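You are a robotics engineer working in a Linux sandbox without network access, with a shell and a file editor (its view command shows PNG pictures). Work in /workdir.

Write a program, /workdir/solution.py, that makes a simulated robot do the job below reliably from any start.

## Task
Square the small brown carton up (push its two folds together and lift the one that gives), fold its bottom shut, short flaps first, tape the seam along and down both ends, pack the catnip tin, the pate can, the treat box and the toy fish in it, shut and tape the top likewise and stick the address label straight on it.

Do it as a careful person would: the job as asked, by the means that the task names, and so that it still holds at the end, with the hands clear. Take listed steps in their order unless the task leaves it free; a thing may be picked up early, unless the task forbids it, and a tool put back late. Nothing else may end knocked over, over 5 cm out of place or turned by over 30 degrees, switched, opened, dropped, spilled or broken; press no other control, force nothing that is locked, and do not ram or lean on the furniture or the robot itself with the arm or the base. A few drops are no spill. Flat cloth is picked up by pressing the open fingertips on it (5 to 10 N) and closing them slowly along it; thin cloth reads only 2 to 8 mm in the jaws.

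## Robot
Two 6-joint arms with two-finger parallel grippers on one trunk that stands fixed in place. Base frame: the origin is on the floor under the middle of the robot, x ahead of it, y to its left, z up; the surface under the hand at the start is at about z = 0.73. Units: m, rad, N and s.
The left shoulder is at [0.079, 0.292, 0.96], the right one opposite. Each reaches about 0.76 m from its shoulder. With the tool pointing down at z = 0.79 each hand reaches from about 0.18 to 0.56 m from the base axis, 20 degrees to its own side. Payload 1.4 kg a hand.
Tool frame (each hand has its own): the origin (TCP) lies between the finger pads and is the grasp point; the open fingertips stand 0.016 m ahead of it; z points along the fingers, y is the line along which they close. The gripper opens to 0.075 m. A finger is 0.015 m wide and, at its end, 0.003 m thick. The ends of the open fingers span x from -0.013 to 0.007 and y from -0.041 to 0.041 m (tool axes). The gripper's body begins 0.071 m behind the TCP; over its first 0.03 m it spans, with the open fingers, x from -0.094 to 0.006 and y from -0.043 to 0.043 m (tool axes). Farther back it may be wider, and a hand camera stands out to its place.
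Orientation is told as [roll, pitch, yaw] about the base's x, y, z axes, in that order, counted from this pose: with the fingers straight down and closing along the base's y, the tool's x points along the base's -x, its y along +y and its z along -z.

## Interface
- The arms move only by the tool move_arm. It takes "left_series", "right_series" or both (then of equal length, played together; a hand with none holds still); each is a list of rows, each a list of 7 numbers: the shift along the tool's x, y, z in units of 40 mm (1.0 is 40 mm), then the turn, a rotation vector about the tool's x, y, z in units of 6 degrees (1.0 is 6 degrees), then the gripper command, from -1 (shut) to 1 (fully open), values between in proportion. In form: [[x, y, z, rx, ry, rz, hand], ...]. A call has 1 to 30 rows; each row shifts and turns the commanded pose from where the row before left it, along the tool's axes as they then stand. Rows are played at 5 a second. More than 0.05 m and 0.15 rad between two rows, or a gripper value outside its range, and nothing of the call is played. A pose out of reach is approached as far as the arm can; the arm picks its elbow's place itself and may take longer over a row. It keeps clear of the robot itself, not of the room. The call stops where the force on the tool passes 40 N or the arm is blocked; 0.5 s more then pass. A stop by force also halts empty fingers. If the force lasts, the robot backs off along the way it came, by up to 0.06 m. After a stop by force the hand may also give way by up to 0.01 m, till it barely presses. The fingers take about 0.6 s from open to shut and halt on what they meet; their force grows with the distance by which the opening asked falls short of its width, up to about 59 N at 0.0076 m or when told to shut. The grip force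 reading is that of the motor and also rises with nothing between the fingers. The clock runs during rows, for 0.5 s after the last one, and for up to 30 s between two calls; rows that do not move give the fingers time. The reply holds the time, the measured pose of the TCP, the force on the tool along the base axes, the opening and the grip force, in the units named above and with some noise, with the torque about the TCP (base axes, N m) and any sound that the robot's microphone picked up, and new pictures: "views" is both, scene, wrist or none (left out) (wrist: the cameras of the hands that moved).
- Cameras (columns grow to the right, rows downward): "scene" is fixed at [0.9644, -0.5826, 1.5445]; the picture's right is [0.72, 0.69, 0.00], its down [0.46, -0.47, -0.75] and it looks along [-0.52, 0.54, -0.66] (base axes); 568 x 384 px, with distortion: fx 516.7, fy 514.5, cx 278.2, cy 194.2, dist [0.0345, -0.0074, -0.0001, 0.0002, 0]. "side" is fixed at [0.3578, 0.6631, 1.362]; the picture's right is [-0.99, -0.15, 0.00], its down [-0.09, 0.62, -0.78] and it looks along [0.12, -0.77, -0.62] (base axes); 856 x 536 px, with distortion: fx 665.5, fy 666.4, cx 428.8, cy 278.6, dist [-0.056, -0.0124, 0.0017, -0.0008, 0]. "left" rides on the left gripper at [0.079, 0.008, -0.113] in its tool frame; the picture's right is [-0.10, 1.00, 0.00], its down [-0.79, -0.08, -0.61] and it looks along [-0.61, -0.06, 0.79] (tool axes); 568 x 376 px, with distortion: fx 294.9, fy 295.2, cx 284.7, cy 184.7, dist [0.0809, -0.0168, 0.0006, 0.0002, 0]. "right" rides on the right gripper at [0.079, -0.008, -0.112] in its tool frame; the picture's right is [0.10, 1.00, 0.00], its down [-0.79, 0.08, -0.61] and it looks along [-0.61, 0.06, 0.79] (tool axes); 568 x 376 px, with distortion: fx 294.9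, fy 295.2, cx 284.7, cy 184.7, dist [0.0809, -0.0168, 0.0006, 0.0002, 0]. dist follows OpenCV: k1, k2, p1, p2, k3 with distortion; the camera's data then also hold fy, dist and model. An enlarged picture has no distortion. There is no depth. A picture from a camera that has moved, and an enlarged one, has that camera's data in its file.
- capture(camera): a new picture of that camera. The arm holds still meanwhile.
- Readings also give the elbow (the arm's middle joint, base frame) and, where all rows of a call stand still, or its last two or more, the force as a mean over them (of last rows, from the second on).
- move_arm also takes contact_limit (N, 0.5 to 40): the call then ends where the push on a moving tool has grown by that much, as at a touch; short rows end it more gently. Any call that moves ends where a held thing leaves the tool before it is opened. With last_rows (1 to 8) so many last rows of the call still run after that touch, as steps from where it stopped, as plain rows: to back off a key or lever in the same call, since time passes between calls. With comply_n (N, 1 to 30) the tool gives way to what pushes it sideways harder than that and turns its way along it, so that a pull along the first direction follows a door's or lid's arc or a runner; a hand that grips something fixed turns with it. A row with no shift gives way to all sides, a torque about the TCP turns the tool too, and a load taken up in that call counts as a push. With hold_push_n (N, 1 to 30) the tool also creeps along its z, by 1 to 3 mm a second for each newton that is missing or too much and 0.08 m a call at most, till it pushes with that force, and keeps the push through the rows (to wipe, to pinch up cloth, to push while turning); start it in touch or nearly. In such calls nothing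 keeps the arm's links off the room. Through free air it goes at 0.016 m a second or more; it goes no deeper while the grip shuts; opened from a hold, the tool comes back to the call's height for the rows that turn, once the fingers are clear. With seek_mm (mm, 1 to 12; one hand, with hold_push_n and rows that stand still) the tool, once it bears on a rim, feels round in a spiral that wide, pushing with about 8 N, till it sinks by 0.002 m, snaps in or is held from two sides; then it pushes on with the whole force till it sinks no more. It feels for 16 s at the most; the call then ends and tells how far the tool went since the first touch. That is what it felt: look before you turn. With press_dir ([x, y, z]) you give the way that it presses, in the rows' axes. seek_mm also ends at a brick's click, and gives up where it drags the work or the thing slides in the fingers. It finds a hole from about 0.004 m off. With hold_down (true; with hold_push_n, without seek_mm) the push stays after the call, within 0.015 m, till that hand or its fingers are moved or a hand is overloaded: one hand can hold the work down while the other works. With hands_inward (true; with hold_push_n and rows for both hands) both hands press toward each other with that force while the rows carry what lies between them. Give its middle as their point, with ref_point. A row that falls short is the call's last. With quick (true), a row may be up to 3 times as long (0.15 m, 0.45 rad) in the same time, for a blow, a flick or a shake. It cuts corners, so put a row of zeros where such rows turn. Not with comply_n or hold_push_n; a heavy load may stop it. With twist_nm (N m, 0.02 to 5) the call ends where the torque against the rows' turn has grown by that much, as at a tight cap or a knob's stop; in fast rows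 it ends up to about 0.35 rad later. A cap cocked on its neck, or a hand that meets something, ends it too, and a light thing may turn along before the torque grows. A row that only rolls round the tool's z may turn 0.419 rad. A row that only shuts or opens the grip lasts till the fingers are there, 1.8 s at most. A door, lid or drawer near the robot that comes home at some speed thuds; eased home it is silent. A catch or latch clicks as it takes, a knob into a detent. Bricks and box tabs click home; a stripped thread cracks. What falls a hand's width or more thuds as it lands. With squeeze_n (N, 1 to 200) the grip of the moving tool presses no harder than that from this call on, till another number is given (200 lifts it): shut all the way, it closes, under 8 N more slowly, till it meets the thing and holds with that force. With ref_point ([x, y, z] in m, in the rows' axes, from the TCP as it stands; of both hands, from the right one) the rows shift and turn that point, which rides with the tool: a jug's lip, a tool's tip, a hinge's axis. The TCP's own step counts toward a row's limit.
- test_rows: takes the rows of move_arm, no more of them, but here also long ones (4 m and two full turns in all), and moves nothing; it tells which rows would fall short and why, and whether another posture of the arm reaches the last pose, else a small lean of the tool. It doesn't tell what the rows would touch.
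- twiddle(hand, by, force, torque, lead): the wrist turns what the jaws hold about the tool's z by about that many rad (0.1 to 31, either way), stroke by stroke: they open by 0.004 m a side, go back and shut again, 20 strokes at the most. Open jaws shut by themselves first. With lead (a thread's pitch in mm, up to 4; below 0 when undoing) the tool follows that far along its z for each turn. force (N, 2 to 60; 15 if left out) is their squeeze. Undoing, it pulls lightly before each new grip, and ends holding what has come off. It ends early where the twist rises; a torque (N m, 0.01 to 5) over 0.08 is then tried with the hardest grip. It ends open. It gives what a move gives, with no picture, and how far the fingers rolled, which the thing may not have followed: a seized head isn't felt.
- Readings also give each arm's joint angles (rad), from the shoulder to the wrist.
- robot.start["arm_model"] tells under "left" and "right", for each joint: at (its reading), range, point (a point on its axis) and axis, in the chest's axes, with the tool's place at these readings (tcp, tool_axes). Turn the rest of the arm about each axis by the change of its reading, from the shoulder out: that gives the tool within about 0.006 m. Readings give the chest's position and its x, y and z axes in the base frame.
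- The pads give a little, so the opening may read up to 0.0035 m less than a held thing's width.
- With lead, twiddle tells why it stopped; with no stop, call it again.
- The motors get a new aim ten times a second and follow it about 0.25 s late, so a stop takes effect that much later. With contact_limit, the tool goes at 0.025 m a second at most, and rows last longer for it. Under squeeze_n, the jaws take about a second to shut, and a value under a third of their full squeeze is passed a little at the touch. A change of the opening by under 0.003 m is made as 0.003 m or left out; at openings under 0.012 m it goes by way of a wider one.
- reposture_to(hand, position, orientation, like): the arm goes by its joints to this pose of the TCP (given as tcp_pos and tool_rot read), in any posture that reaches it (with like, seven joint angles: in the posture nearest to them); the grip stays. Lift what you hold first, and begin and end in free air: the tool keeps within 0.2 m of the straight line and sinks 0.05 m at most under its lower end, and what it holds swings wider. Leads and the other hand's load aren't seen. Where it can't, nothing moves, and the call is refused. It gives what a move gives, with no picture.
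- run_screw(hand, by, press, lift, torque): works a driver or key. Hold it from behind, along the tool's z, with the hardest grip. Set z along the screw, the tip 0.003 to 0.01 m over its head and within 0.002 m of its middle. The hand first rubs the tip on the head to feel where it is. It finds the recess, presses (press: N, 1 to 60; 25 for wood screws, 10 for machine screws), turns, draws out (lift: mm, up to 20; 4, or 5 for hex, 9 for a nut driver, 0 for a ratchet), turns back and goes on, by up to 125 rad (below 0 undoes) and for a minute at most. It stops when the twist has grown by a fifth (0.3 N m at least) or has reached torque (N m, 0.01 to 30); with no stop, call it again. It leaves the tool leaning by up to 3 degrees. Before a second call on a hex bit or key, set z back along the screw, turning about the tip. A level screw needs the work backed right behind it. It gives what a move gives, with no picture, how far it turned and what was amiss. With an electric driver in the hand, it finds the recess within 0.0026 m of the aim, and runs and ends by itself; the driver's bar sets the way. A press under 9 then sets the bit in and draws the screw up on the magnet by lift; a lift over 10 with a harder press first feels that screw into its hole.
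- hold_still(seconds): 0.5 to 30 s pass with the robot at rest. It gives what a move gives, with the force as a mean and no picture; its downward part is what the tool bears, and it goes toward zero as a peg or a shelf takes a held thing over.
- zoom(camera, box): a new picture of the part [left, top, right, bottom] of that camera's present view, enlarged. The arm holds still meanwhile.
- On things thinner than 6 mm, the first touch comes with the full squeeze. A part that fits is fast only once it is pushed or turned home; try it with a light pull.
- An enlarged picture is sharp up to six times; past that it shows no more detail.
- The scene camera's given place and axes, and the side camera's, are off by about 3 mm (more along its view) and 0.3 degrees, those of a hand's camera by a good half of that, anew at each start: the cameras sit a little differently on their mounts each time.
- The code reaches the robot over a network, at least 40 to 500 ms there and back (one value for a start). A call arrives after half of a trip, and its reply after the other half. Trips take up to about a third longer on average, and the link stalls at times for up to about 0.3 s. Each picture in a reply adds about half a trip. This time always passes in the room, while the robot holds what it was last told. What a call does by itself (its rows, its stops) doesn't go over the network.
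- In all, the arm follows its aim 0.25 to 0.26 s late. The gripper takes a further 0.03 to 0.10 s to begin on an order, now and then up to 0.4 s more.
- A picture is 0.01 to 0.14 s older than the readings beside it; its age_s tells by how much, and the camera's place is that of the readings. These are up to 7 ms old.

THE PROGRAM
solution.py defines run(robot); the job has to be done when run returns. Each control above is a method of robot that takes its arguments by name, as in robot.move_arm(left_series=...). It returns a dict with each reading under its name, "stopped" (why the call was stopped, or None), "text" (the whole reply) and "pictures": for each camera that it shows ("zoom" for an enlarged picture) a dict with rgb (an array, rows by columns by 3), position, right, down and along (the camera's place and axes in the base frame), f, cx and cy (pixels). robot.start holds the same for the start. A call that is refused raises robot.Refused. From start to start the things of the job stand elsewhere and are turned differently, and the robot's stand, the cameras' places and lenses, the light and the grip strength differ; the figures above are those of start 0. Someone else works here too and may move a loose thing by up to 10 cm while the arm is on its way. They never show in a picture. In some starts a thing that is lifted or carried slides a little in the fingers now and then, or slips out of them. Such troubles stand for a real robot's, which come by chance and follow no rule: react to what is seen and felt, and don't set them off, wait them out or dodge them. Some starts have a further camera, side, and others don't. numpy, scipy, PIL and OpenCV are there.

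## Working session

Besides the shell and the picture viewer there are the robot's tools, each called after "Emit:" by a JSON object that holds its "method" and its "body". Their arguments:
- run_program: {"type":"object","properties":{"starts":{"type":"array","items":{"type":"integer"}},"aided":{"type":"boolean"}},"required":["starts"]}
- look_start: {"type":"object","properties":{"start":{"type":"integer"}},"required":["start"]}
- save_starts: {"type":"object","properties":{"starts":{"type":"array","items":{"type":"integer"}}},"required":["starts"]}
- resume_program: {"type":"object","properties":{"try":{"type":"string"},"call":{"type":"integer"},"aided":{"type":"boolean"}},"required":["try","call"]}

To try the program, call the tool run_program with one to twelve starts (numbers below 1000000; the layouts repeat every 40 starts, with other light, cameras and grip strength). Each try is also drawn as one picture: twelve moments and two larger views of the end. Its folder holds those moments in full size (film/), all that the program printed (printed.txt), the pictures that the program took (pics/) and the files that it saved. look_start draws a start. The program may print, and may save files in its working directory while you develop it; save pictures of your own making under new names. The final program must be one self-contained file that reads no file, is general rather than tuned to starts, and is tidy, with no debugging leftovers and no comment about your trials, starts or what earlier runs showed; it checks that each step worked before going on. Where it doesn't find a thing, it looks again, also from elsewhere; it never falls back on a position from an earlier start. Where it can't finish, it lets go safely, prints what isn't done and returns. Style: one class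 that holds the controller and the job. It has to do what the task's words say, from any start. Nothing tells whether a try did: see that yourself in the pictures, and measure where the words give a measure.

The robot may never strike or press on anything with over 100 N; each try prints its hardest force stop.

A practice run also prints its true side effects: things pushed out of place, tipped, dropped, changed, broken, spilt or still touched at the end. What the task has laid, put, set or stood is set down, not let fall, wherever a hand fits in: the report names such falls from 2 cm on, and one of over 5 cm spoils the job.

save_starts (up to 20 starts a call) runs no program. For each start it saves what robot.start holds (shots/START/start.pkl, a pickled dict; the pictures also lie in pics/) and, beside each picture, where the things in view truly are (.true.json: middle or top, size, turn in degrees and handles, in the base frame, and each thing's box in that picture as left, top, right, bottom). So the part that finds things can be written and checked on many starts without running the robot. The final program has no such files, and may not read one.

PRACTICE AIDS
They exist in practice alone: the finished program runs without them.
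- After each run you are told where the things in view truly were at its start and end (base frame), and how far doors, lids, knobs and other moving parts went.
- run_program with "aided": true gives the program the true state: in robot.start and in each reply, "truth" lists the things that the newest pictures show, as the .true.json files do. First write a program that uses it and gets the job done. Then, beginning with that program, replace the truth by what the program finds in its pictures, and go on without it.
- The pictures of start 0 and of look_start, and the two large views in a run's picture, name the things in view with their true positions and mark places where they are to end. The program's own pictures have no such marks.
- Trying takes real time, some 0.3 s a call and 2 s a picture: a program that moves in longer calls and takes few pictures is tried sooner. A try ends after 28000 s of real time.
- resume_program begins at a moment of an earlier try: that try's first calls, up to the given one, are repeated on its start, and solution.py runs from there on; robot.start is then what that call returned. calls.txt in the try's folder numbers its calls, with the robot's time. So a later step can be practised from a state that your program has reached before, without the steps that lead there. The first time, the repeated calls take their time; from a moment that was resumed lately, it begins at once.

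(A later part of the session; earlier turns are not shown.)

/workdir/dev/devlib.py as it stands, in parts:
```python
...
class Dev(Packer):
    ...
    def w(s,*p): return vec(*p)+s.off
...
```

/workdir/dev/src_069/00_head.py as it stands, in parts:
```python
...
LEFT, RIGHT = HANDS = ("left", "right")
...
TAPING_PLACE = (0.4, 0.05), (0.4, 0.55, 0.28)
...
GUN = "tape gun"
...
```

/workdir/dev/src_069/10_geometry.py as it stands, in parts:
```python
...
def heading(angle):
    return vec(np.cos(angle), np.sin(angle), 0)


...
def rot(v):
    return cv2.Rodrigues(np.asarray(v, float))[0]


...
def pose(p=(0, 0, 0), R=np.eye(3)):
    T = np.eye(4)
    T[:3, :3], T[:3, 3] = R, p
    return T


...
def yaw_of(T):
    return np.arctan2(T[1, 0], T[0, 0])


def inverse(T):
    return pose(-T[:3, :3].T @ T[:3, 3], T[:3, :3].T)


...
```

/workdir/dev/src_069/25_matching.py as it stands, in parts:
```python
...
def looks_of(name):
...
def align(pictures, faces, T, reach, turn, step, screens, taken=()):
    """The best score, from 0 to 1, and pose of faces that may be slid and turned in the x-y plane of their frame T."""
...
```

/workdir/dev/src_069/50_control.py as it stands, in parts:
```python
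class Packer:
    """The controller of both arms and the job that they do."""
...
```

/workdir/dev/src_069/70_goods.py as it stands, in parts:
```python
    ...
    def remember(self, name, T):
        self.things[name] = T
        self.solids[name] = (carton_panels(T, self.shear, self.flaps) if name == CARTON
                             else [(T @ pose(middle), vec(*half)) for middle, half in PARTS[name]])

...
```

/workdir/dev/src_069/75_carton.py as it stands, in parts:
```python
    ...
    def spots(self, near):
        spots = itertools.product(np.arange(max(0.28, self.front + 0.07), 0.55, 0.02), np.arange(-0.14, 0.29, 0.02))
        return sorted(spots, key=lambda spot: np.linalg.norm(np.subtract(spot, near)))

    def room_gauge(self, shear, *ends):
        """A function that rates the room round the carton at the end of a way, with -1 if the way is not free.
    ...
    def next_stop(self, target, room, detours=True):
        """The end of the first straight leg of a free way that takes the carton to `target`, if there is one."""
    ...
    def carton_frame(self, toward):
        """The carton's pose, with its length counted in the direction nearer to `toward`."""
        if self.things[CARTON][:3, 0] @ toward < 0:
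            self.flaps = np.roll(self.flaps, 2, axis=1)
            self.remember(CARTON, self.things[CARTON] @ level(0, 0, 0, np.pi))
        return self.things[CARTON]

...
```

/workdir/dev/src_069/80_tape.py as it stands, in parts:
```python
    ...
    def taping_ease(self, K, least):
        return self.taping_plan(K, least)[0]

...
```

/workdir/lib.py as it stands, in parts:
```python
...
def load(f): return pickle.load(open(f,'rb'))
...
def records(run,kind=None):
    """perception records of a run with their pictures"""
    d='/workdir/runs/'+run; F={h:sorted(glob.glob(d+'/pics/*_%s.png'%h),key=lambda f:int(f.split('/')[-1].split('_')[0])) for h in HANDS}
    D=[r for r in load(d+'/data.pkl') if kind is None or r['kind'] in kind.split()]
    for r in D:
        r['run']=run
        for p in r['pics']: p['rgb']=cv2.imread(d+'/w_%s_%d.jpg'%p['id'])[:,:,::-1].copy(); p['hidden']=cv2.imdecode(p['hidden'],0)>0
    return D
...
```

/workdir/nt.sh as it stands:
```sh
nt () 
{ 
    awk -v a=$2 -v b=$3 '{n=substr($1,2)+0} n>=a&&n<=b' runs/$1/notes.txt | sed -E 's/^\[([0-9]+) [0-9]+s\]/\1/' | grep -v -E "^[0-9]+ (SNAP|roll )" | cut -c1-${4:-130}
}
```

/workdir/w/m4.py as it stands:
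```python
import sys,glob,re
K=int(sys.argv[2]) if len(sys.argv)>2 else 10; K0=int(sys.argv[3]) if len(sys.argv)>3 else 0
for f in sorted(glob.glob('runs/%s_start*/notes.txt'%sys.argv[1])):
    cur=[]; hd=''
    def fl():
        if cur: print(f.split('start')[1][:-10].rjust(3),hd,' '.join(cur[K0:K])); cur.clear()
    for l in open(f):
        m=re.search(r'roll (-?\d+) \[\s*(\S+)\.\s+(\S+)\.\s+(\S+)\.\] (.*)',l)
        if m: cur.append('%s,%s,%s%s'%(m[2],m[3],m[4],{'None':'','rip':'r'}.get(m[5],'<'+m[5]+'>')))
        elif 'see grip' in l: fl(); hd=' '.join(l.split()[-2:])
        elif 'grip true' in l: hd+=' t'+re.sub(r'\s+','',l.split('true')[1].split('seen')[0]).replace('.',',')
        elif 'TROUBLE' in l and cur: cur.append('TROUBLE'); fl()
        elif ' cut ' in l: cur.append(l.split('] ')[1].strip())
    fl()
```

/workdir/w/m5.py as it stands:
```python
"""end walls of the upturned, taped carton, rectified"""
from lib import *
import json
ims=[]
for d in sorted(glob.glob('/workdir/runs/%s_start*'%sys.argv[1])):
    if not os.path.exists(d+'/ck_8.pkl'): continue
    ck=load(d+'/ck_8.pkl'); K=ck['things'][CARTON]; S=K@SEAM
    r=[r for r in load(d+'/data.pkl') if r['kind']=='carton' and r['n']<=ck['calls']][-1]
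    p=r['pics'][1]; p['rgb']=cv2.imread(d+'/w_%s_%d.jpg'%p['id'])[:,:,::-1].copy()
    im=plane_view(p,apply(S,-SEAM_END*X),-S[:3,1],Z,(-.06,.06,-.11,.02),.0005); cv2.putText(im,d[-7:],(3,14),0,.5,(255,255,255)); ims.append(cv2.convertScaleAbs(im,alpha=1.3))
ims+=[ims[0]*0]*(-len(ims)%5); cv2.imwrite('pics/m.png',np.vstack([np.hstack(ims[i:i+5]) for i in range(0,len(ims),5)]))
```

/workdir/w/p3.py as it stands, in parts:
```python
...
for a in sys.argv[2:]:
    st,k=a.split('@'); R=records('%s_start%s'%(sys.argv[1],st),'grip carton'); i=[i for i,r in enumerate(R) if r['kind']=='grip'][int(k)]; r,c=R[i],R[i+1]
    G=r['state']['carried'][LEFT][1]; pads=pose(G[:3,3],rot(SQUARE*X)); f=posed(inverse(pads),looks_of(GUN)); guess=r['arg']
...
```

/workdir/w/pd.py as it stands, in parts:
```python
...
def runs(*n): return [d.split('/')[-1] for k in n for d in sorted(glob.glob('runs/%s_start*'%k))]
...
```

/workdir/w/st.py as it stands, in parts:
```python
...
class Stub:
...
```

View /workdir/pics/m.png

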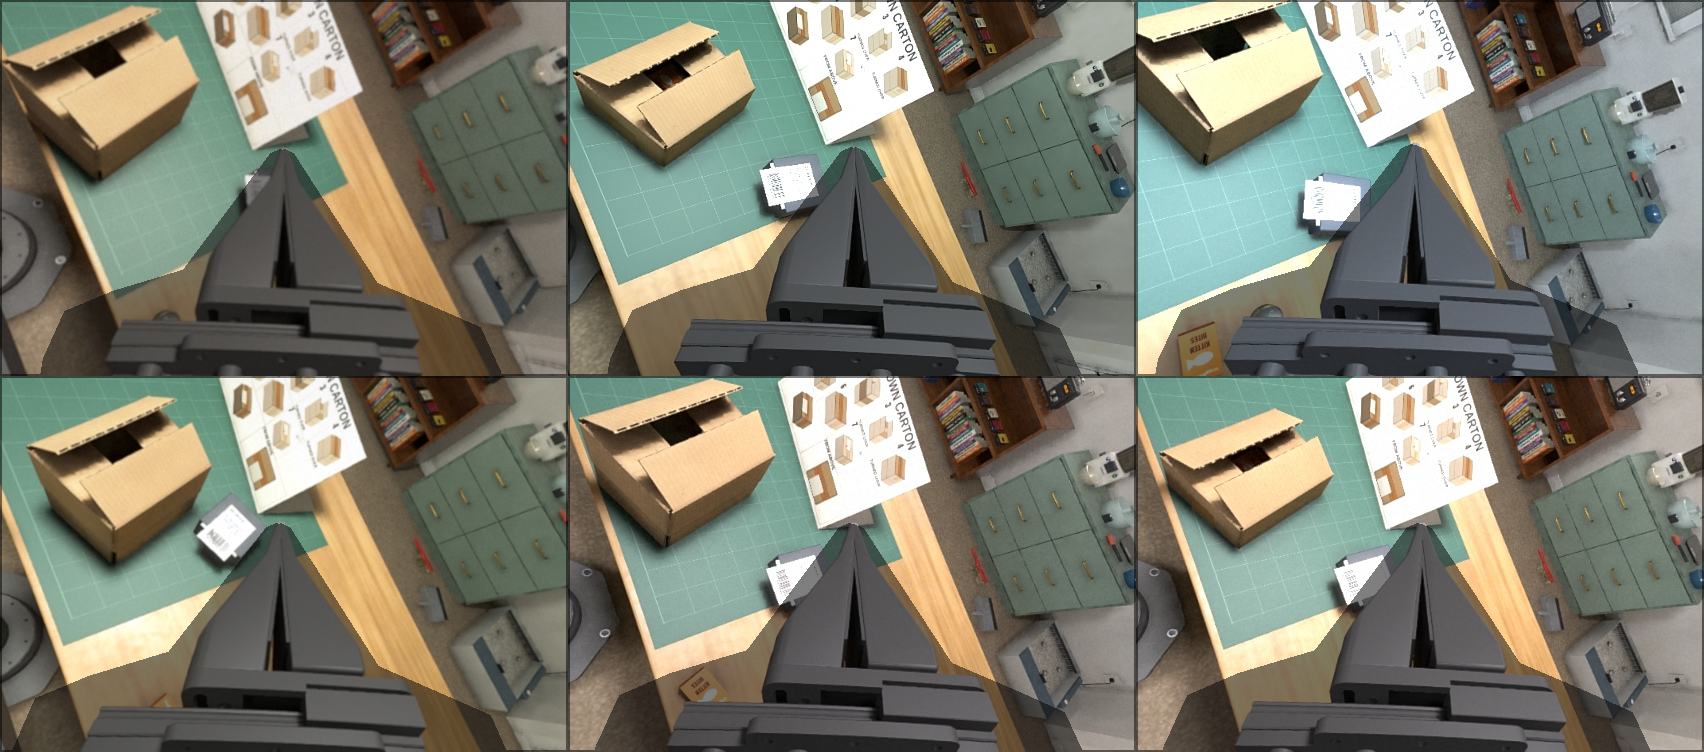

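```bash
cd /workdir && cat > w/p4.py <<'E'
from w.pd import *
import sys
ims=[]
for a in sys.argv[2:]:
    st,k=a.split('@'); r=records('%s_start%s'%(sys.argv[1],st),'grip')[int(k)]
    p=r['pics'][0]; im=np.uint8(255*(p['rgb'][:250,:400,::-1]/255.)**.6).copy()
    cv2.putText(im,a,(300,20),0,.6,(255,255,0),2)
    for y in (50,100,150,200): cv2.line(im,(0,y),(400,y),(0,255,0),1)
    ims.append(im)
cv2.imwrite('pics/m.png',np.vstack([np.hstack(ims[i:i+4]) for i in range(0,len(ims),4)]))
E
./r w/p4.py 069 28@0 28@1 28@2 28@3 37@0 37@1 37@2 79@0 60@0 60@1 60@2 79@1; grep -n "def pick_up" -B2 -A62 src/70_goods.py
```

```text
24-            raise RuntimeError(f"the {name} is not in the hand")
25-
26:    def pick_up(self, hand, name, grasp):
27-        """Take a thing, after a last look at it from close by."""
28-        expected = self.things[name]
29-        self.park(OTHER[hand])
30-        self.reach(hand, shifted(expected @ grasp, HOVER * Z))
31-        self.see(name, hand)
32-        distance, angle = apart(expected, self.things[name])
33-        require(distance < 0.015 and angle < 0.25, f"the {name} is not where it was")
34-        target = self.things[name] @ grasp
35-        self.reach(hand, shifted(target, 0.035 * Z), 0.003)
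36-        self.move(0.03, **{hand: target})
37-        self.settle(hand, tries=2)
38-        self.grip(SOFT_SQUEEZE, **{hand: 0.0})
39-        if name == GUN:
40-            self.grip(**{hand: 0.0})
41-        self.carried[hand] = name, grasp
42-        del self.solids[name]
43-        self.move(0.06, **{hand: shifted(target, 0.03 * Z)})
44-        self.check_hold(hand)
45-
46-    def put_down(self, hand, T):
47-        name, grasp = self.carried[hand]
48-        self.reach(hand, shifted(T @ grasp, 0.03 * Z))
49-        self.check_hold(hand)
50-        self.move(0.04, **{hand: shifted(T @ grasp, -0.002 * Z)})
51-        self.release(hand, T, 0.02)
52-        self.move(**{hand: shifted(T @ grasp, HOVER * Z)})
53-
54-    def release(self, hand, T, play):
55-        name, _ = self.carried.pop(hand)
56-        self.remember(name, T)
57-        self.stay(hand)
58-        self.grip(**{hand: GRIPPED[name] + play})
59-
60-    # ------------------------------------------------------------ the goods
61-
62-    def packing_grasp(self, name, T):
63-        """How easily the right hand takes a thing at T in the way that packing needs, and that grasp."""
64-        self.opening[RIGHT] = GRIPPED[name] + 0.022
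65-        boxes = self.boxes(name)
66-        grasps = [grasp_on(name, yaw, STOWAGE[name][3]) for yaw in grasp_yaws(name)]
67-        ease, (grasp,) = self.best(lambda least, G: self.ease(RIGHT, hovering(T @ G), boxes, least=least), grasps, enough=0.7)
68-        return -1 if is_on_edge(T) else ease, grasp
69-
70-    def is_aside(self, name):
71-        T = self.things[name]
72-        return T[1, 3] < min(-0.29, self.side - 0.73) and self.packing_grasp(name, T)[0] > 0.35
73-
74-    def set_aside(self, name):
75-        """Take one of the goods to a free place on the right, or else nearer to the right arm."""
76-        T, boxes = self.things[name], self.boxes(name)
77-        if is_on_edge(T):
78-            return self.lay_flat(name)
79-        self.opening = dict.fromkeys(HANDS, GRIPPED[name] + 0.022)
80-
81-        def rate(least, hand, askew, lean, tilt, yaw):
82-            quality = 1 - 0.4 * (hand == LEFT) - 0.4 * abs(askew) - 0.8 * abs(lean) - 0.15 * abs(tilt)
83-            poses = hovering(T @ grasp_on(name, yaw + askew, tilt, lean))
84-            return quality * min(1, self.ease(hand, poses, boxes, least=0.45 * max(least, 0)) / 0.45)
85-
86-        ease, (hand, askew, lean, tilt, yaw) = self.best(
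87-            rate, (RIGHT, LEFT), (0,) if name in ROUND else (0, 0.35, -0.35), (0, 0.2, -0.2, 0.35, -0.35)[:5 if name == FISH else 3],
88-            (0, -0.2, 0.2, -0.4, -0.55, -0.7, -0.8, -0.88), grasp_yaws(name), enough=0.88)
```

View /workdir/pics/m.png

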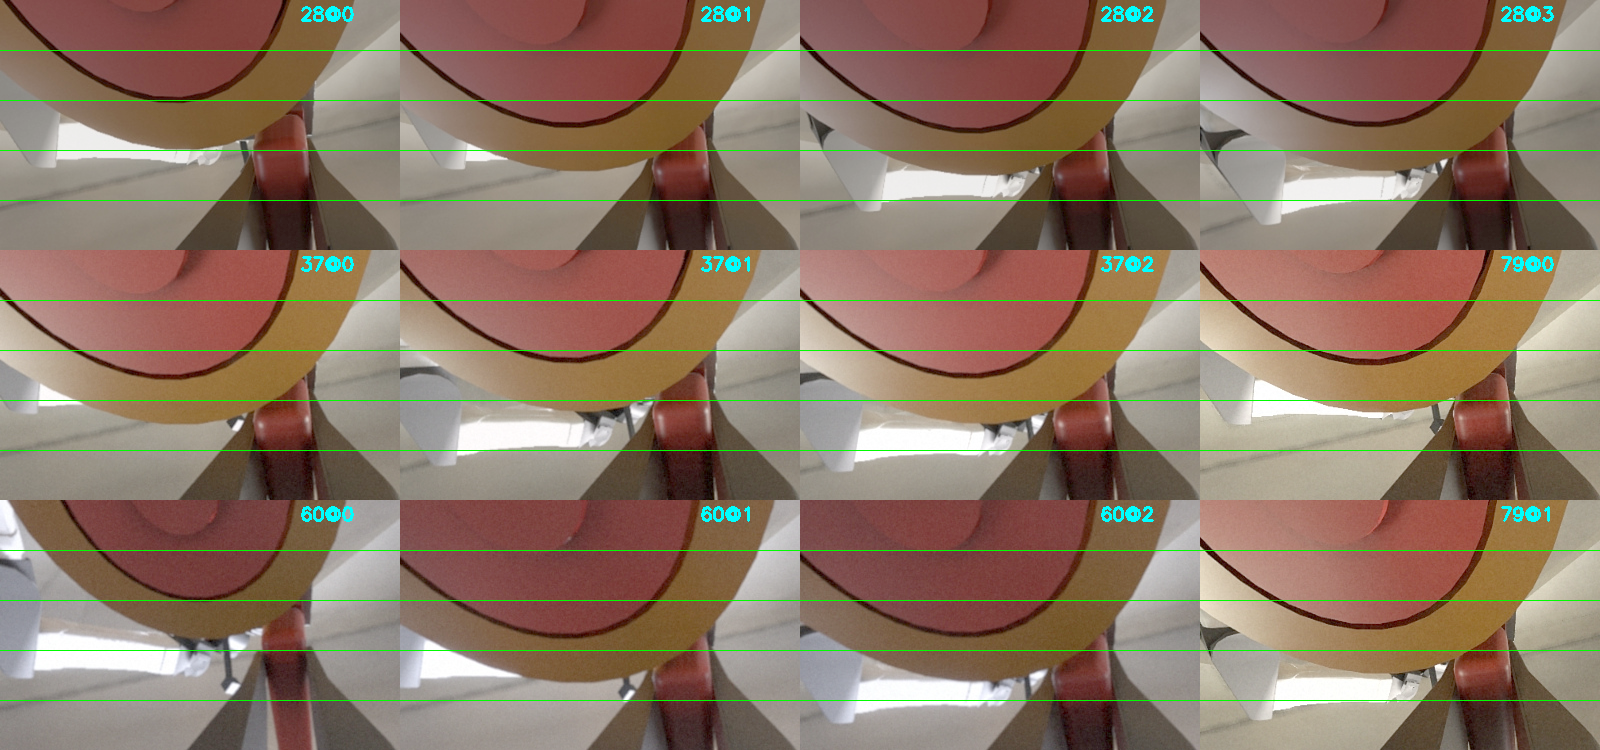

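```bash
cd /workdir && cat > w/p5.py <<'E'
from w.pd import *
import sys
for run in runs(*sys.argv[1:]):
  o=[]
  for r in records(run,'grip'):
    G=r['state']['carried'][LEFT][1]; T=r['here'][LEFT]@inverse(G); S=np.arange(-.02,.0201,.001)
    sc=[align(r['pics'],looks_of(GUN),T@pose(s*X),0,0,.001,())[0] for s in S]; i=np.argmax(sc)
    o.append('%3.0f (%.2f)'%(S[i]*1000,sc[i]))
  print(run,' '.join(o))
E
cat w/pd.py; for r in 064 065 067 069; do ./r w/p5.py $r; done
```

```text
from lib import *
import os
def packer(r):
    s=Packer.__new__(Packer); s.__dict__.update(pickle.loads(pickle.dumps(r['state']))); s.solids={}; s.note=lambda *a:None
    if r['kind']=='survey': s.things=dict(load('runs/%s/ck_1.pkl'%r['run'])['things'])
    for n,T in list(s.things.items()): s.remember(n,T)
    return s
def runs(*n): return [d.split('/')[-1] for k in n for d in sorted(glob.glob('runs/%s_start*'%k))]
def cases(run,kinds='survey see find carton'):
    for r in records(run,kinds):
        for n,T in r.get('truth',{}).items():
            if r['kind'] in('see','find') and n!=r['arg']: continue
            f=carton_looks(*T) if n==CARTON else posed(T,looks_of(n))
            if n==CARTON and T[0][2,3]>.87: continue
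            P=best_views(r['pics'],f,4) if r['kind']!='find' else r['pics'][-1:]
            if r['kind']=='find' and len(r['pics'])>1: continue
            yield r,n,T,f,P
064_start1 
064_start10 
065_start11   0 (0.51)   0 (0.43)
065_start25   4 (0.47)   0 (0.46)   1 (0.48)
065_start29   1 (0.42)   0 (0.46)   1 (0.45)
065_start33   0 (0.43)   3 (0.49)
065_start35   0 (0.47)   2 (0.45)
065_start41   1 (0.42)
065_start42  -2 (0.49)  -1 (0.46)  -2 (0.46)   0 (0.54)
065_start43   1 (0.44)  -1 (0.43)
065_start47   1 (0.43)   0 (0.43)
065_start50  -1 (0.46)   1 (0.50)
065_start55 
065_start71 
067_start111   0 (0.49)  -1 (0.41)
067_start12   1 (0.48)   2 (0.51)
067_start14   1 (0.52)   0 (0.49)
067_start16  -3 (0.50)   1 (0.51)   1 (0.49)
067_start17  -1 (0.48)   0 (0.49)   0 (0.54)  -1 (0.52)
067_start18  -1 (0.46)  -1 (0.43)   1 (0.45)
067_start19   0 (0.50)  -1 (0.46)   2 (0.45)   3 (0.49)
067_start4   0 (0.45)   0 (0.49)   1 (0.46)   1 (0.46)
067_start5   0 (0.46)   2 (0.51)
067_start66 
067_start9   6 (0.39)
067_start95   1 (0.47)   1 (0.49)
069_start24   1 (0.48)   0 (0.44)
069_start28   7 (0.34)   0 (0.46)  -2 (0.45)  -1 (0.45)   0 (0.43)   0 (0.50)
069_start30   1 (0.46)  -2 (0.42)
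069_start32  -1 (0.44)   0 (0.43)   1 (0.48)
069_start34   2 (0.46)   1 (0.52)
069_start36   1 (0.50)  -1 (0.47)
069_start37   0 (0.50)   7 (0.44)   1 (0.47)
069_start38   1 (0.54)   1 (0.48)
069_start60   7 (0.28)   0 (0.49)   2 (0.53)
069_start61   0 (0.52)
069_start63   0 (0.45)   1 (0.49)
069_start79   5 (0.40)   1 (0.49)[ WARN:0@0.564] global loadsave.cpp:275 findDecoder imread_('/workdir/runs/064_start13/w_left_26.jpg'): can't open/read file: check file path/integrity
Traceback (most recent call last):
  File "/workdir/w/p5.py", line 5, in <module>
    for r in records(run,'grip'):
             ~~~~~~~^^^^^^^^^^^^
  File "/workdir/lib.py", line 27, in records
    for p in r['pics']: p['rgb']=cv2.imread(d+'/w_%s_%d.jpg'%p['id'])[:,:,::-1].copy(); p['hidden']=cv2.imdecode(p['hidden'],0)>0
                                 ~~~~~~~~~~~~~~~~~~~~~~~~~~~~~~~~~~~~^^^^^^^^^^
TypeError: 'NoneType' object is not subscriptable
```

```bash
cd /workdir && python3 w/m4.py 069 40 10 | cut -c1-330 | grep -E "^ (32|24|63|60|38)"; . ./nt.sh; nt 069_start32 355 392 150; ./r w/m5.py 069
```

```text
 24 0.5 1.2 -66,1,13r -53,1,12 -33,-1,12r -8,0,12r 15,1,12r 35,1,12r 59,-0,12r 72,1,12 86,0,11r 96,-0,11r 115,1,8 123,-0,-4 123,-1,-16 123,-0,-21r 123,-1,-29 123,-0,-39 123,-0,-48r cut 0.67 snap
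 24 0.45 1.2 -66,-1,12r -52,0,12 -32,1,12r -7,0,12r 19,0,11r 37,1,11r 56,1,11<rip, rip> 72,0,11 85,-2,11r 98,-1,11r 118,-0,8 123,0,-5 122,-0,-15 122,-0,-21r 122,-0,-29 122,-1,-39 122,-1,-49r cut 0.67 snap, rip, snap
 32 0.47 0.6 -59,1,9r -45,-0,9r -26,-0,9r -0,0,9r 19,-1,9r 37,0,9r 55,1,9r 68,2,9 85,-1,9r 97,-1,9r 115,0,9 118,-1,8 97,6,8 99,4,7 100,0,7 TROUBLE
 32 0.43 1.2 -63,0,10r -49,0,10 -30,1,10r -6,-1,10r 19,-1,9r 38,0,9r 55,1,9r 71,1,9r 85,-1,9r 99,-1,9r 115,-1,8 124,1,-6 123,-0,-18 119,1,-19r 116,3,-27 117,1,-37 117,0,-48 cut 0.67 snap TROUBLE
 32 0.49 1.2 -65,-1,11 -51,-0,11r -31,1,11r -5,0,11r 16,0,11r 37,-0,11r 56,0,10r 72,-0,10r 87,-1,10r 99,-0,10r 116,2,10 124,0,-4 123,-1,-17 123,-1,-18r 123,-0,-30r 123,-0,-38 123,0,-49r cut 0.67 snap
 38 0.54 1.2 -63,0,12r -50,-0,12 -28,-0,12r -3,-1,12r 17,1,12r 37,2,12r 57,1,11<rip, rip> 69,1,11 85,-0,11r 97,1,11r 114,1,8 122,-0,-5 122,-1,-13 119,1,-21r 119,2,-27 119,2,-38 119,1,-48r cut 0.67 snap
 38 0.5 1.2 -60,1,12r -45,0,12r -26,1,12r -1,0,12r 18,-0,12r 36,0,11r 58,0,11r 72,0,11r 86,2,11r 98,-0,11r 117,-1,11 122,1,-3 122,0,-15 123,-1,-22r 123,-1,-30 123,-1,-39 123,-0,-47r cut 0.67 snap
 60 0.37 12.5 
 60 0.5 0.0 -62,0,11r -49,0,11 -27,0,11r -3,1,11r 17,1,10r 37,-0,10r 59,-0,10r 72,1,10r 85,1,10r 95,0,10 115,1,8 124,0,-3 124,-2,-14 121,1,-17r 119,2,-29r 119,2,-40 119,-0,-49r cut 0.67 snap TROUBLE
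 60 0.53 0.0 -62,1,11r -50,1,11 -30,-0,10r -5,1,11r 17,-1,10r 38,1,10r 56,1,10r 74,0,10r 85,-0,10r 100,0,10r 117,0,8 123,1,-6 123,0,-18 123,-1,-20r 123,-1,-29r 123,-0,-37 123,1,-45r cut 0.67 snap TROUBLE
 63 0.46 0.6 -64,1,10r -50,1,10 -30,1,10r -6,-0,10r 18,0,10r 37,-0,10r 57,1,10r 71,1,9r 84,-0,10r 98,1,10r 118,-1,5 123,0,-4 121,0,-13 120,-0,-20r 117,2,-27r 118,2,-36 118,2,-45r cut 0.67 snap
 63 0.49 0.0 -66,-1,11r -51,0,11 -31,-0,11r -8,0,11r 16,-0,11r 34,2,10r 53,-0,10r 72,0,10r 85,-1,10r 99,1,10r 117,0,7 123,1,-6 122,-0,-13 122,-1,-22r 122,-1,-29 122,-1,-38 122,-1,-47r cut 0.67 snap
361 TROUBLE the roller has left its way require < roll < tape_seam < achieve
366 TEXT heard: snap
374 see carton 0.75 [0.419 0.047 0.859] yaw 28 up 1 shear 90 [90. 99. 90. 95.]
376 see carton 0.69 [0.418 0.046 0.859] yaw 27 up 1 shear 90 [68. 97. 63. 96.]
376 pick place 0.83 False [0.4  0.04] 0.4 now 0.82
378 see tape gun 0.71 [0.264 0.482] -82 
388 see grip 0.43 1.2
389 pick tape 0.82 [0.06, 0, 1.1, 0.95] [0, -0.06, 1.3, 0.95]
389 pick right 1 [0.06, 0.0, 0.3, 0.95]
```

View /workdir/pics/m.png

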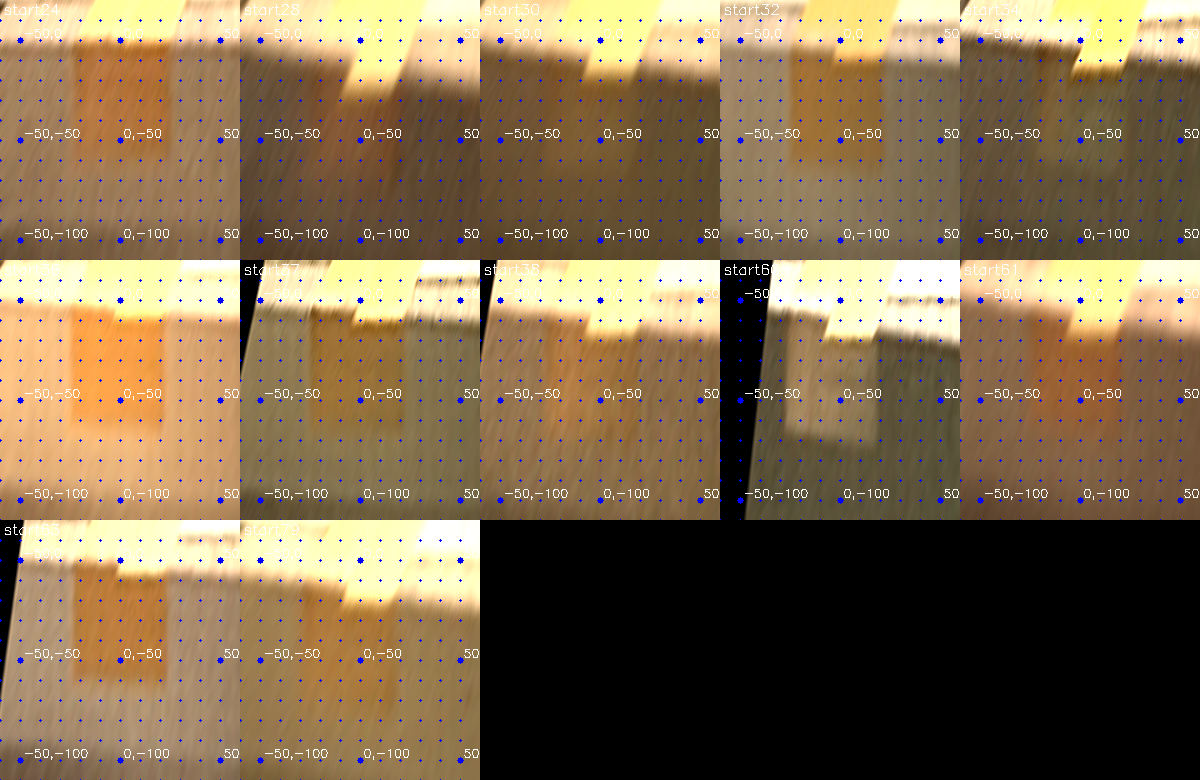

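```bash
cd /workdir && grep -n "    def " src/75_carton.py | tr -s ' ' | tr '\n' ';'; echo; awk '/def room_gauge/,/def drag_flat/' src/75_carton.py | head -170
```

```text
4: def spots(self, near):;8: def room_gauge(self, shear, *ends):;16: def gap(K):;22: def next_stop(self, target, room, detours=True):;24: def is_free(*stops):;34: def bring_carton(self, rate, near, yaws):;41: def at(spot, yaw):;44: def rating(K, least=-np.inf):;47: def rate_place(least, detours, spot, yaw):;55: def is_there():;61: def carry():;70: def squaring_plan(self, K, least=-np.inf):;75: def rate(least, skew):;85: def squaring_ease(self, K, least):;95: def drag_flat(self, target):;102: def moved(by, angle, part=1):;105: def hold(hand, spot, motion):;112: def holds(by, angle):;147: def push_folds(self):;154: def at(shear, back=0.0, up=0.0):;157: def press(force, shear, down=0.0):;163: def check(limit):;166: def landing(back, up):;193: def lean(shear, force):;207: def square_up(self):;212: def tipping_plan(self, K, shear, least=-np.inf, unchecked=1):;223: def motions(spot, sliding):;228: def plan(motion, first, last, skew, flip):;245: def tip_up(self):;247: def tipping_ease(K, least):;270: def pinch(self, *hands):;274: def clamp(self, ways):;286: def slide_carton(self, target):;291: def plan(hand, *style):;309: def roll_over(self):;321: def motion(spot, angle, part, up):;325: def plan(hand, spot, tilt, swing, lean):;330: def rate(least, spot):;354: def stand_up(self):;359: def turn_over(self):;364: def carton_frame(self, toward):;371: def shift_carton(self, target):;376: def plan(part, skew, hand, index, flip):;399: def hinges(self, K, pair):;405: def flap_of(self, K, hand, pair):;409: def straddling_plan(self, K, hand, pair, angles, least=-np.inf):;414: def plan(flip, skew):;423: def straddle_flap(self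, hand, pair, angles=()):;431: def spread_pair(self, pair):;444: def fold_pair(self, pair):;454: def normal(hand, a):;457: def at(hand, a, tilt, lean, gap=0.002):;461: def above(hand, a, *style):;464: def pad(hand):;467: def astride(hand, _, lean):;471: def fold(*hands, holder=None):;495: def plan(hand, *style):;528: def crease_pose(self, K, hand, opening, up, lean=0.3, tilt=0.1):;532: def crease(self):;539: def at(opening, up):;559: def creasing_ease(self, K, least):;563: def fold_short_flaps(self):;564: def fold():;570: def fold_long_flaps(self):;571: def fold():;
    def room_gauge(self, shear, *ends):
        """A function that rates the room round the carton at the end of a way, with -1 if the way is not free.

        A way need not have more room than the given `ends` have.
        """
        edges = np.pad(probes(carton_looks(np.eye(4), shear, self.flaps), 0.03)[0], ((0, 0), (0, 1)))
        others = self.boxes("table", CARTON, *filter(self.is_packed, SIZE))

        def gap(K):
            return ball_gaps(placed(K, edges), others).min()

        needed = min(0.012, *map(gap, ends)) - 0.002
        return lambda *way: gap(way[-1]) / EASY_GAP if all(gap(K) > needed for K in way[::-1]) else -1

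    def next_stop(self, target, room, detours=True):
        """The end of the first straight leg of a free way that takes the carton to `target`, if there is one."""
        def is_free(*stops):
            return all(room(blend(A, B, part)) > -1 for part in (1, 0.5, 0.25, 0.75, 0.125, 0.375, 0.625, 0.875)
                       for A, B in zip((K, *stops), stops))

        K = self.things[CARTON]
        spots = self.spots((K + target)[:2, 3] / 2) if detours else []
        turns = [[pose((*spot, K[2, 3]), T[:3, :3]) for T in (K, target)] for spot in spots]
        ways = [[], *([T] for turn in turns for T in turn), *turns]
        return next(((way + [target])[0] for way in ways if is_free(*way, target)), None)

    def bring_carton(self, rate, near, yaws):
        """See to it that the carton is at a place that `rate` likes."""
        self.see_carton()
        flat = self.shear < HALF_OPEN
        K = self.things[CARTON] if flat else self.carton_frame(heading(yaws[0]))
        room = self.room_gauge(self.shear, K)

        def at(spot, yaw):
            return pose((*spot, K[2, 3]), rot((yaw - yaw_of(K)) * Z) @ K[:3, :3])

        def rating(K, least=-np.inf):
            return room(K) if room(K) <= least else min(room(K), rate(K, least))

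        def rate_place(least, detours, spot, yaw):
            worth = rating(at(spot, yaw), max(least, 0) + 0.3 * detours) - 0.3 * detours
            return worth if worth > max(least, 0) and self.next_stop(at(spot, yaw), room, detours) is not None else -1

        top, (_, *place) = self.best(rate_place, (False, True), self.spots(near), yaws, enough=0.7)
        self.note("pick", "place", round(top, 2), _, vec(*place[0]), round(place[1], 2), "now", round(rating(K), 2))  #dev
        require(max(top, rating(K)) > 0, "there is no place for the carton where the arms can work on it")

        def is_there():
            self.see_carton()
            K = self.things[CARTON]
            distance, angle = apart(K, at(*place))
            return angle < 0.3 and K[0, 3] > self.front + 0.05 and (rating(K) > min(top, 0.8) / 2 or distance + angle / 5 < 0.012)

        def carry():
            stop = self.next_stop(at(*place), self.room_gauge(self.shear, self.things[CARTON], at(*place)))
            require(stop is not None, "the carton's way is blocked")
            (self.drag_flat if flat else self.shift_carton if K[2, 2] > 0.5 else self.slide_carton)(stop)

        self.achieve(is_there, carry, tries=9)

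    # ------------------------------------------------------------ squaring the carton up

    def squaring_plan(self, K, least=-np.inf):
        """How easily the folds of the carton at K are pushed together, and how far each hand is skewed for it."""
        boxes, ease, skews = self.boxes(CARTON), 1, {}
        self.opening = dict(FOLD_OPENING)
        for hand in HANDS:
            def rate(least, skew):
                T = fold_pose(K, self.shear, hand, self.shear, skew)
                last = fold_pose(K, self.shear, hand, 1.83, skew)
                return self.ease(hand, [shifted(T, -0.015 * SIGN[hand] * K[:3, 0]), last, shifted(last, 0.02 * Z)], boxes, least=least)

            if ease > least:
                rating, (skews[hand],) = self.best(rate, SIGN[hand] * vec(0, 0.35, 0.6, -0.3), enough=0.6)
                ease = min(ease, rating)
        return ease, skews

    def squaring_ease(self, K, least):
        """A place counts half if the carton cannot be tipped up there afterwards."""
        ease = min((K[0, 3] - 0.18 * abs(K[0, 0]) - self.front - 0.04) / EASY_GAP, self.squaring_plan(K, least)[0])
        half = ease / 2
        for slid in (0, 0.04):
            if ease > max(least, half):
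                squared = level(*K[:2, 3], MAT, yaw_of(K)) @ pose(slid * X) @ stance_pose(ON_LONG_WALL, 1.4, self.flaps)
                ease = np.clip(1.5 * self.tipping_plan(squared, 1.4, max(least, half) / 1.5)[0], half, ease)
        return ease

    def drag_flat(self, target):
```

```bash
cd /workdir && sed -n 4,7p src/75_carton.py; sed -n 364,398p src/75_carton.py; sed -n 1,25p src/70_goods.py; cat > /tmp/a.py <<'E'
from w.st import *
R=load('runs/069_start79/data.pkl')
def at_call(n):
    s=Packer.__new__(Packer); s.__dict__.update(load('runs/069_start79/ck_12.pkl')); s.note=lambda *a:print(*a); s.robot=Stub()
    r=[r for r in R if r['n']>n][0]; s.flaps=r['state']['flaps']
    for k,T in r['state']['things'].items(): s.remember(k,T)
    return s
s=at_call(722); K=s.carton_frame(heading(.4)); print(K[:3,3],yaw_of(K),s.flaps, s.front,s.side); room=s.room_gauge(s.shear,K)
at=lambda spot,yaw: pose((*spot,K[2,3]),rot((yaw-yaw_of(K))*Z)@K[:3,:3])
for sp in s.spots(TAPING_PLACE[0])[:12]: print(np.round(sp,2),[(round(float(room(at(sp,y))),2),round(float(s.taping_ease(at(sp,y),-9)),2),s.next_stop(at(sp,y),room,False) is not None) for y in TAPING_PLACE[1]])
print(room(K))
E
./r /tmp/a.py
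```

```text
    def spots(self, near):
        spots = itertools.product(np.arange(max(0.28, self.front + 0.07), 0.55, 0.02), np.arange(-0.14, 0.29, 0.02))
        return sorted(spots, key=lambda spot: np.linalg.norm(np.subtract(spot, near)))

    def carton_frame(self, toward):
        """The carton's pose, with its length counted in the direction nearer to `toward`."""
        if self.things[CARTON][:3, 0] @ toward < 0:
            self.flaps = np.roll(self.flaps, 2, axis=1)
            self.remember(CARTON, self.things[CARTON] @ level(0, 0, 0, np.pi))
        return self.things[CARTON]

    def shift_carton(self, target):
        """Lift the open carton by a long flap and take it as far toward `target` as one grip allows."""
        K = self.things[CARTON]
        packed = list(filter(self.is_packed, SIZE))

        def plan(part, skew, hand, index, flip):
            grasp = inverse(K) @ self.solids[CARTON][index][0] @ tool(0.005 * Z, skew * X - Z, flip * Y)
            way = [blend(K, target, step) @ grasp for step in np.linspace(0, part, 5)]
            return [way[0] @ pose(-0.05 * Z), way[0], *(shifted(T, 0.006 * Z) for T in way), way[-1], way[-1] @ pose(-0.05 * Z)]

        self.opening = {h: 0.06 for h in HANDS}
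        boxes = self.boxes(CARTON)
        ease, picks = self.best(lambda least, *p: self.ease(p[2], plan(*p), boxes, least=least),
                                (1, 0.6, 0.3), (0, 0.3, -0.3, 0.6, -0.6, 1, -1), HANDS, (4, 6), (1, -1), enough=0.3)
        self.note("pick", "shift", round(ease, 2), picks)  #dev
        require(ease > 0, "no arm can move the carton")
        hand, way, motion = picks[2], plan(*picks), blend(K, target, picks[0]) @ inverse(K)
        self.reach(hand, way[0])
        self.move(**{hand: way[1]})
        self.pinch(hand)
        for name in [CARTON] + packed:
            self.remember(name, motion @ self.things[name])
        self.move(0.06, **{hand: way[2:-1]})
        self.grip(**{hand: 0.036})
        self.move(**{hand: way[-1]})

    # ------------------------------------------------------------ folding the flaps


    # ------------------------------------------------------------ carrying things

    def remember(self, name, T):
        self.things[name] = T
        self.solids[name] = (carton_panels(T, self.shear, self.flaps) if name == CARTON
                             else [(T @ pose(middle), vec(*half)) for middle, half in PARTS[name]])

    @contextlib.contextmanager
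    def as_if_holding(self, hand, name, grasp):
        real, self.carried = self.carried, {**self.carried, hand: (name, grasp)}
        try:
            yield
        finally:
            self.carried = real

    def check_hold(self, hand):
        name, grasp = self.carried[hand]
        if self.jaws(hand) < GRIPPED[name] / 2:
            T = self.here(hand) @ inverse(grasp)
            del self.carried[hand]
            self.remember(name, level(*T[:2, 3], self.things[name][2, 3], yaw_of(T)))
            self.mislaid.append(name)
            raise RuntimeError(f"the {name} is not in the hand")

[ 0.4   -0.02   0.784] 0.5500000000000002 [[0.84  1.8   0.94  1.72 ]
 [1.571 1.72  1.571 1.68 ]] 0.23000000000000015 0.5640000000000011
[0.4  0.04] [(-1.0, 0.83, False), (-1.0, 1.0, False), (-1.0, 0.83, False)]
[0.4  0.06] [(-1.0, 0.73, False), (-1.0, 1.0, False), (-1.0, 0.6, False)]
[0.38 0.04] [(-1.0, 0.58, False), (-1.0, 1.0, False), (-1.0, 0.22, False)]
[0.38 0.06] [(-1.0, 0.19, False), (-1.0, 0.83, False), (-1.0, -0.04, False)]
[0.42 0.04] [(0.09, 0.83, False), (-1.0, 1.0, False), (0.09, 0.83, False)]
[0.42 0.06] [(0.09, 0.83, False), (0.09, 1.0, False), (0.09, 0.83, False)]
[0.4  0.02] [(-1.0, 0.83, False), (-1.0, 1.0, False), (-1.0, 0.83, False)]
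[0.4  0.08] [(0.09, 0.21, False), (0.09, 0.64, False), (0.09, 0.23, False)]
[0.38 0.02] [(-1.0, 0.58, False), (-1.0, 1.0, False), (-1.0, 0.22, False)]
[0.38 0.08] [(-1.0, -0.31, False), (-1.0, 0.21, False), (-1.0, -0.39, False)]
[0.42 0.02] [(-1.0, 0.83, False), (-1.0, 1.0, False), (0.09, 0.79, False)]
[0.42 0.08] [(0.09, 0.83, False), (0.09, 0.8, False), (0.09, 0.81, False)]
0.13658014549614536
```

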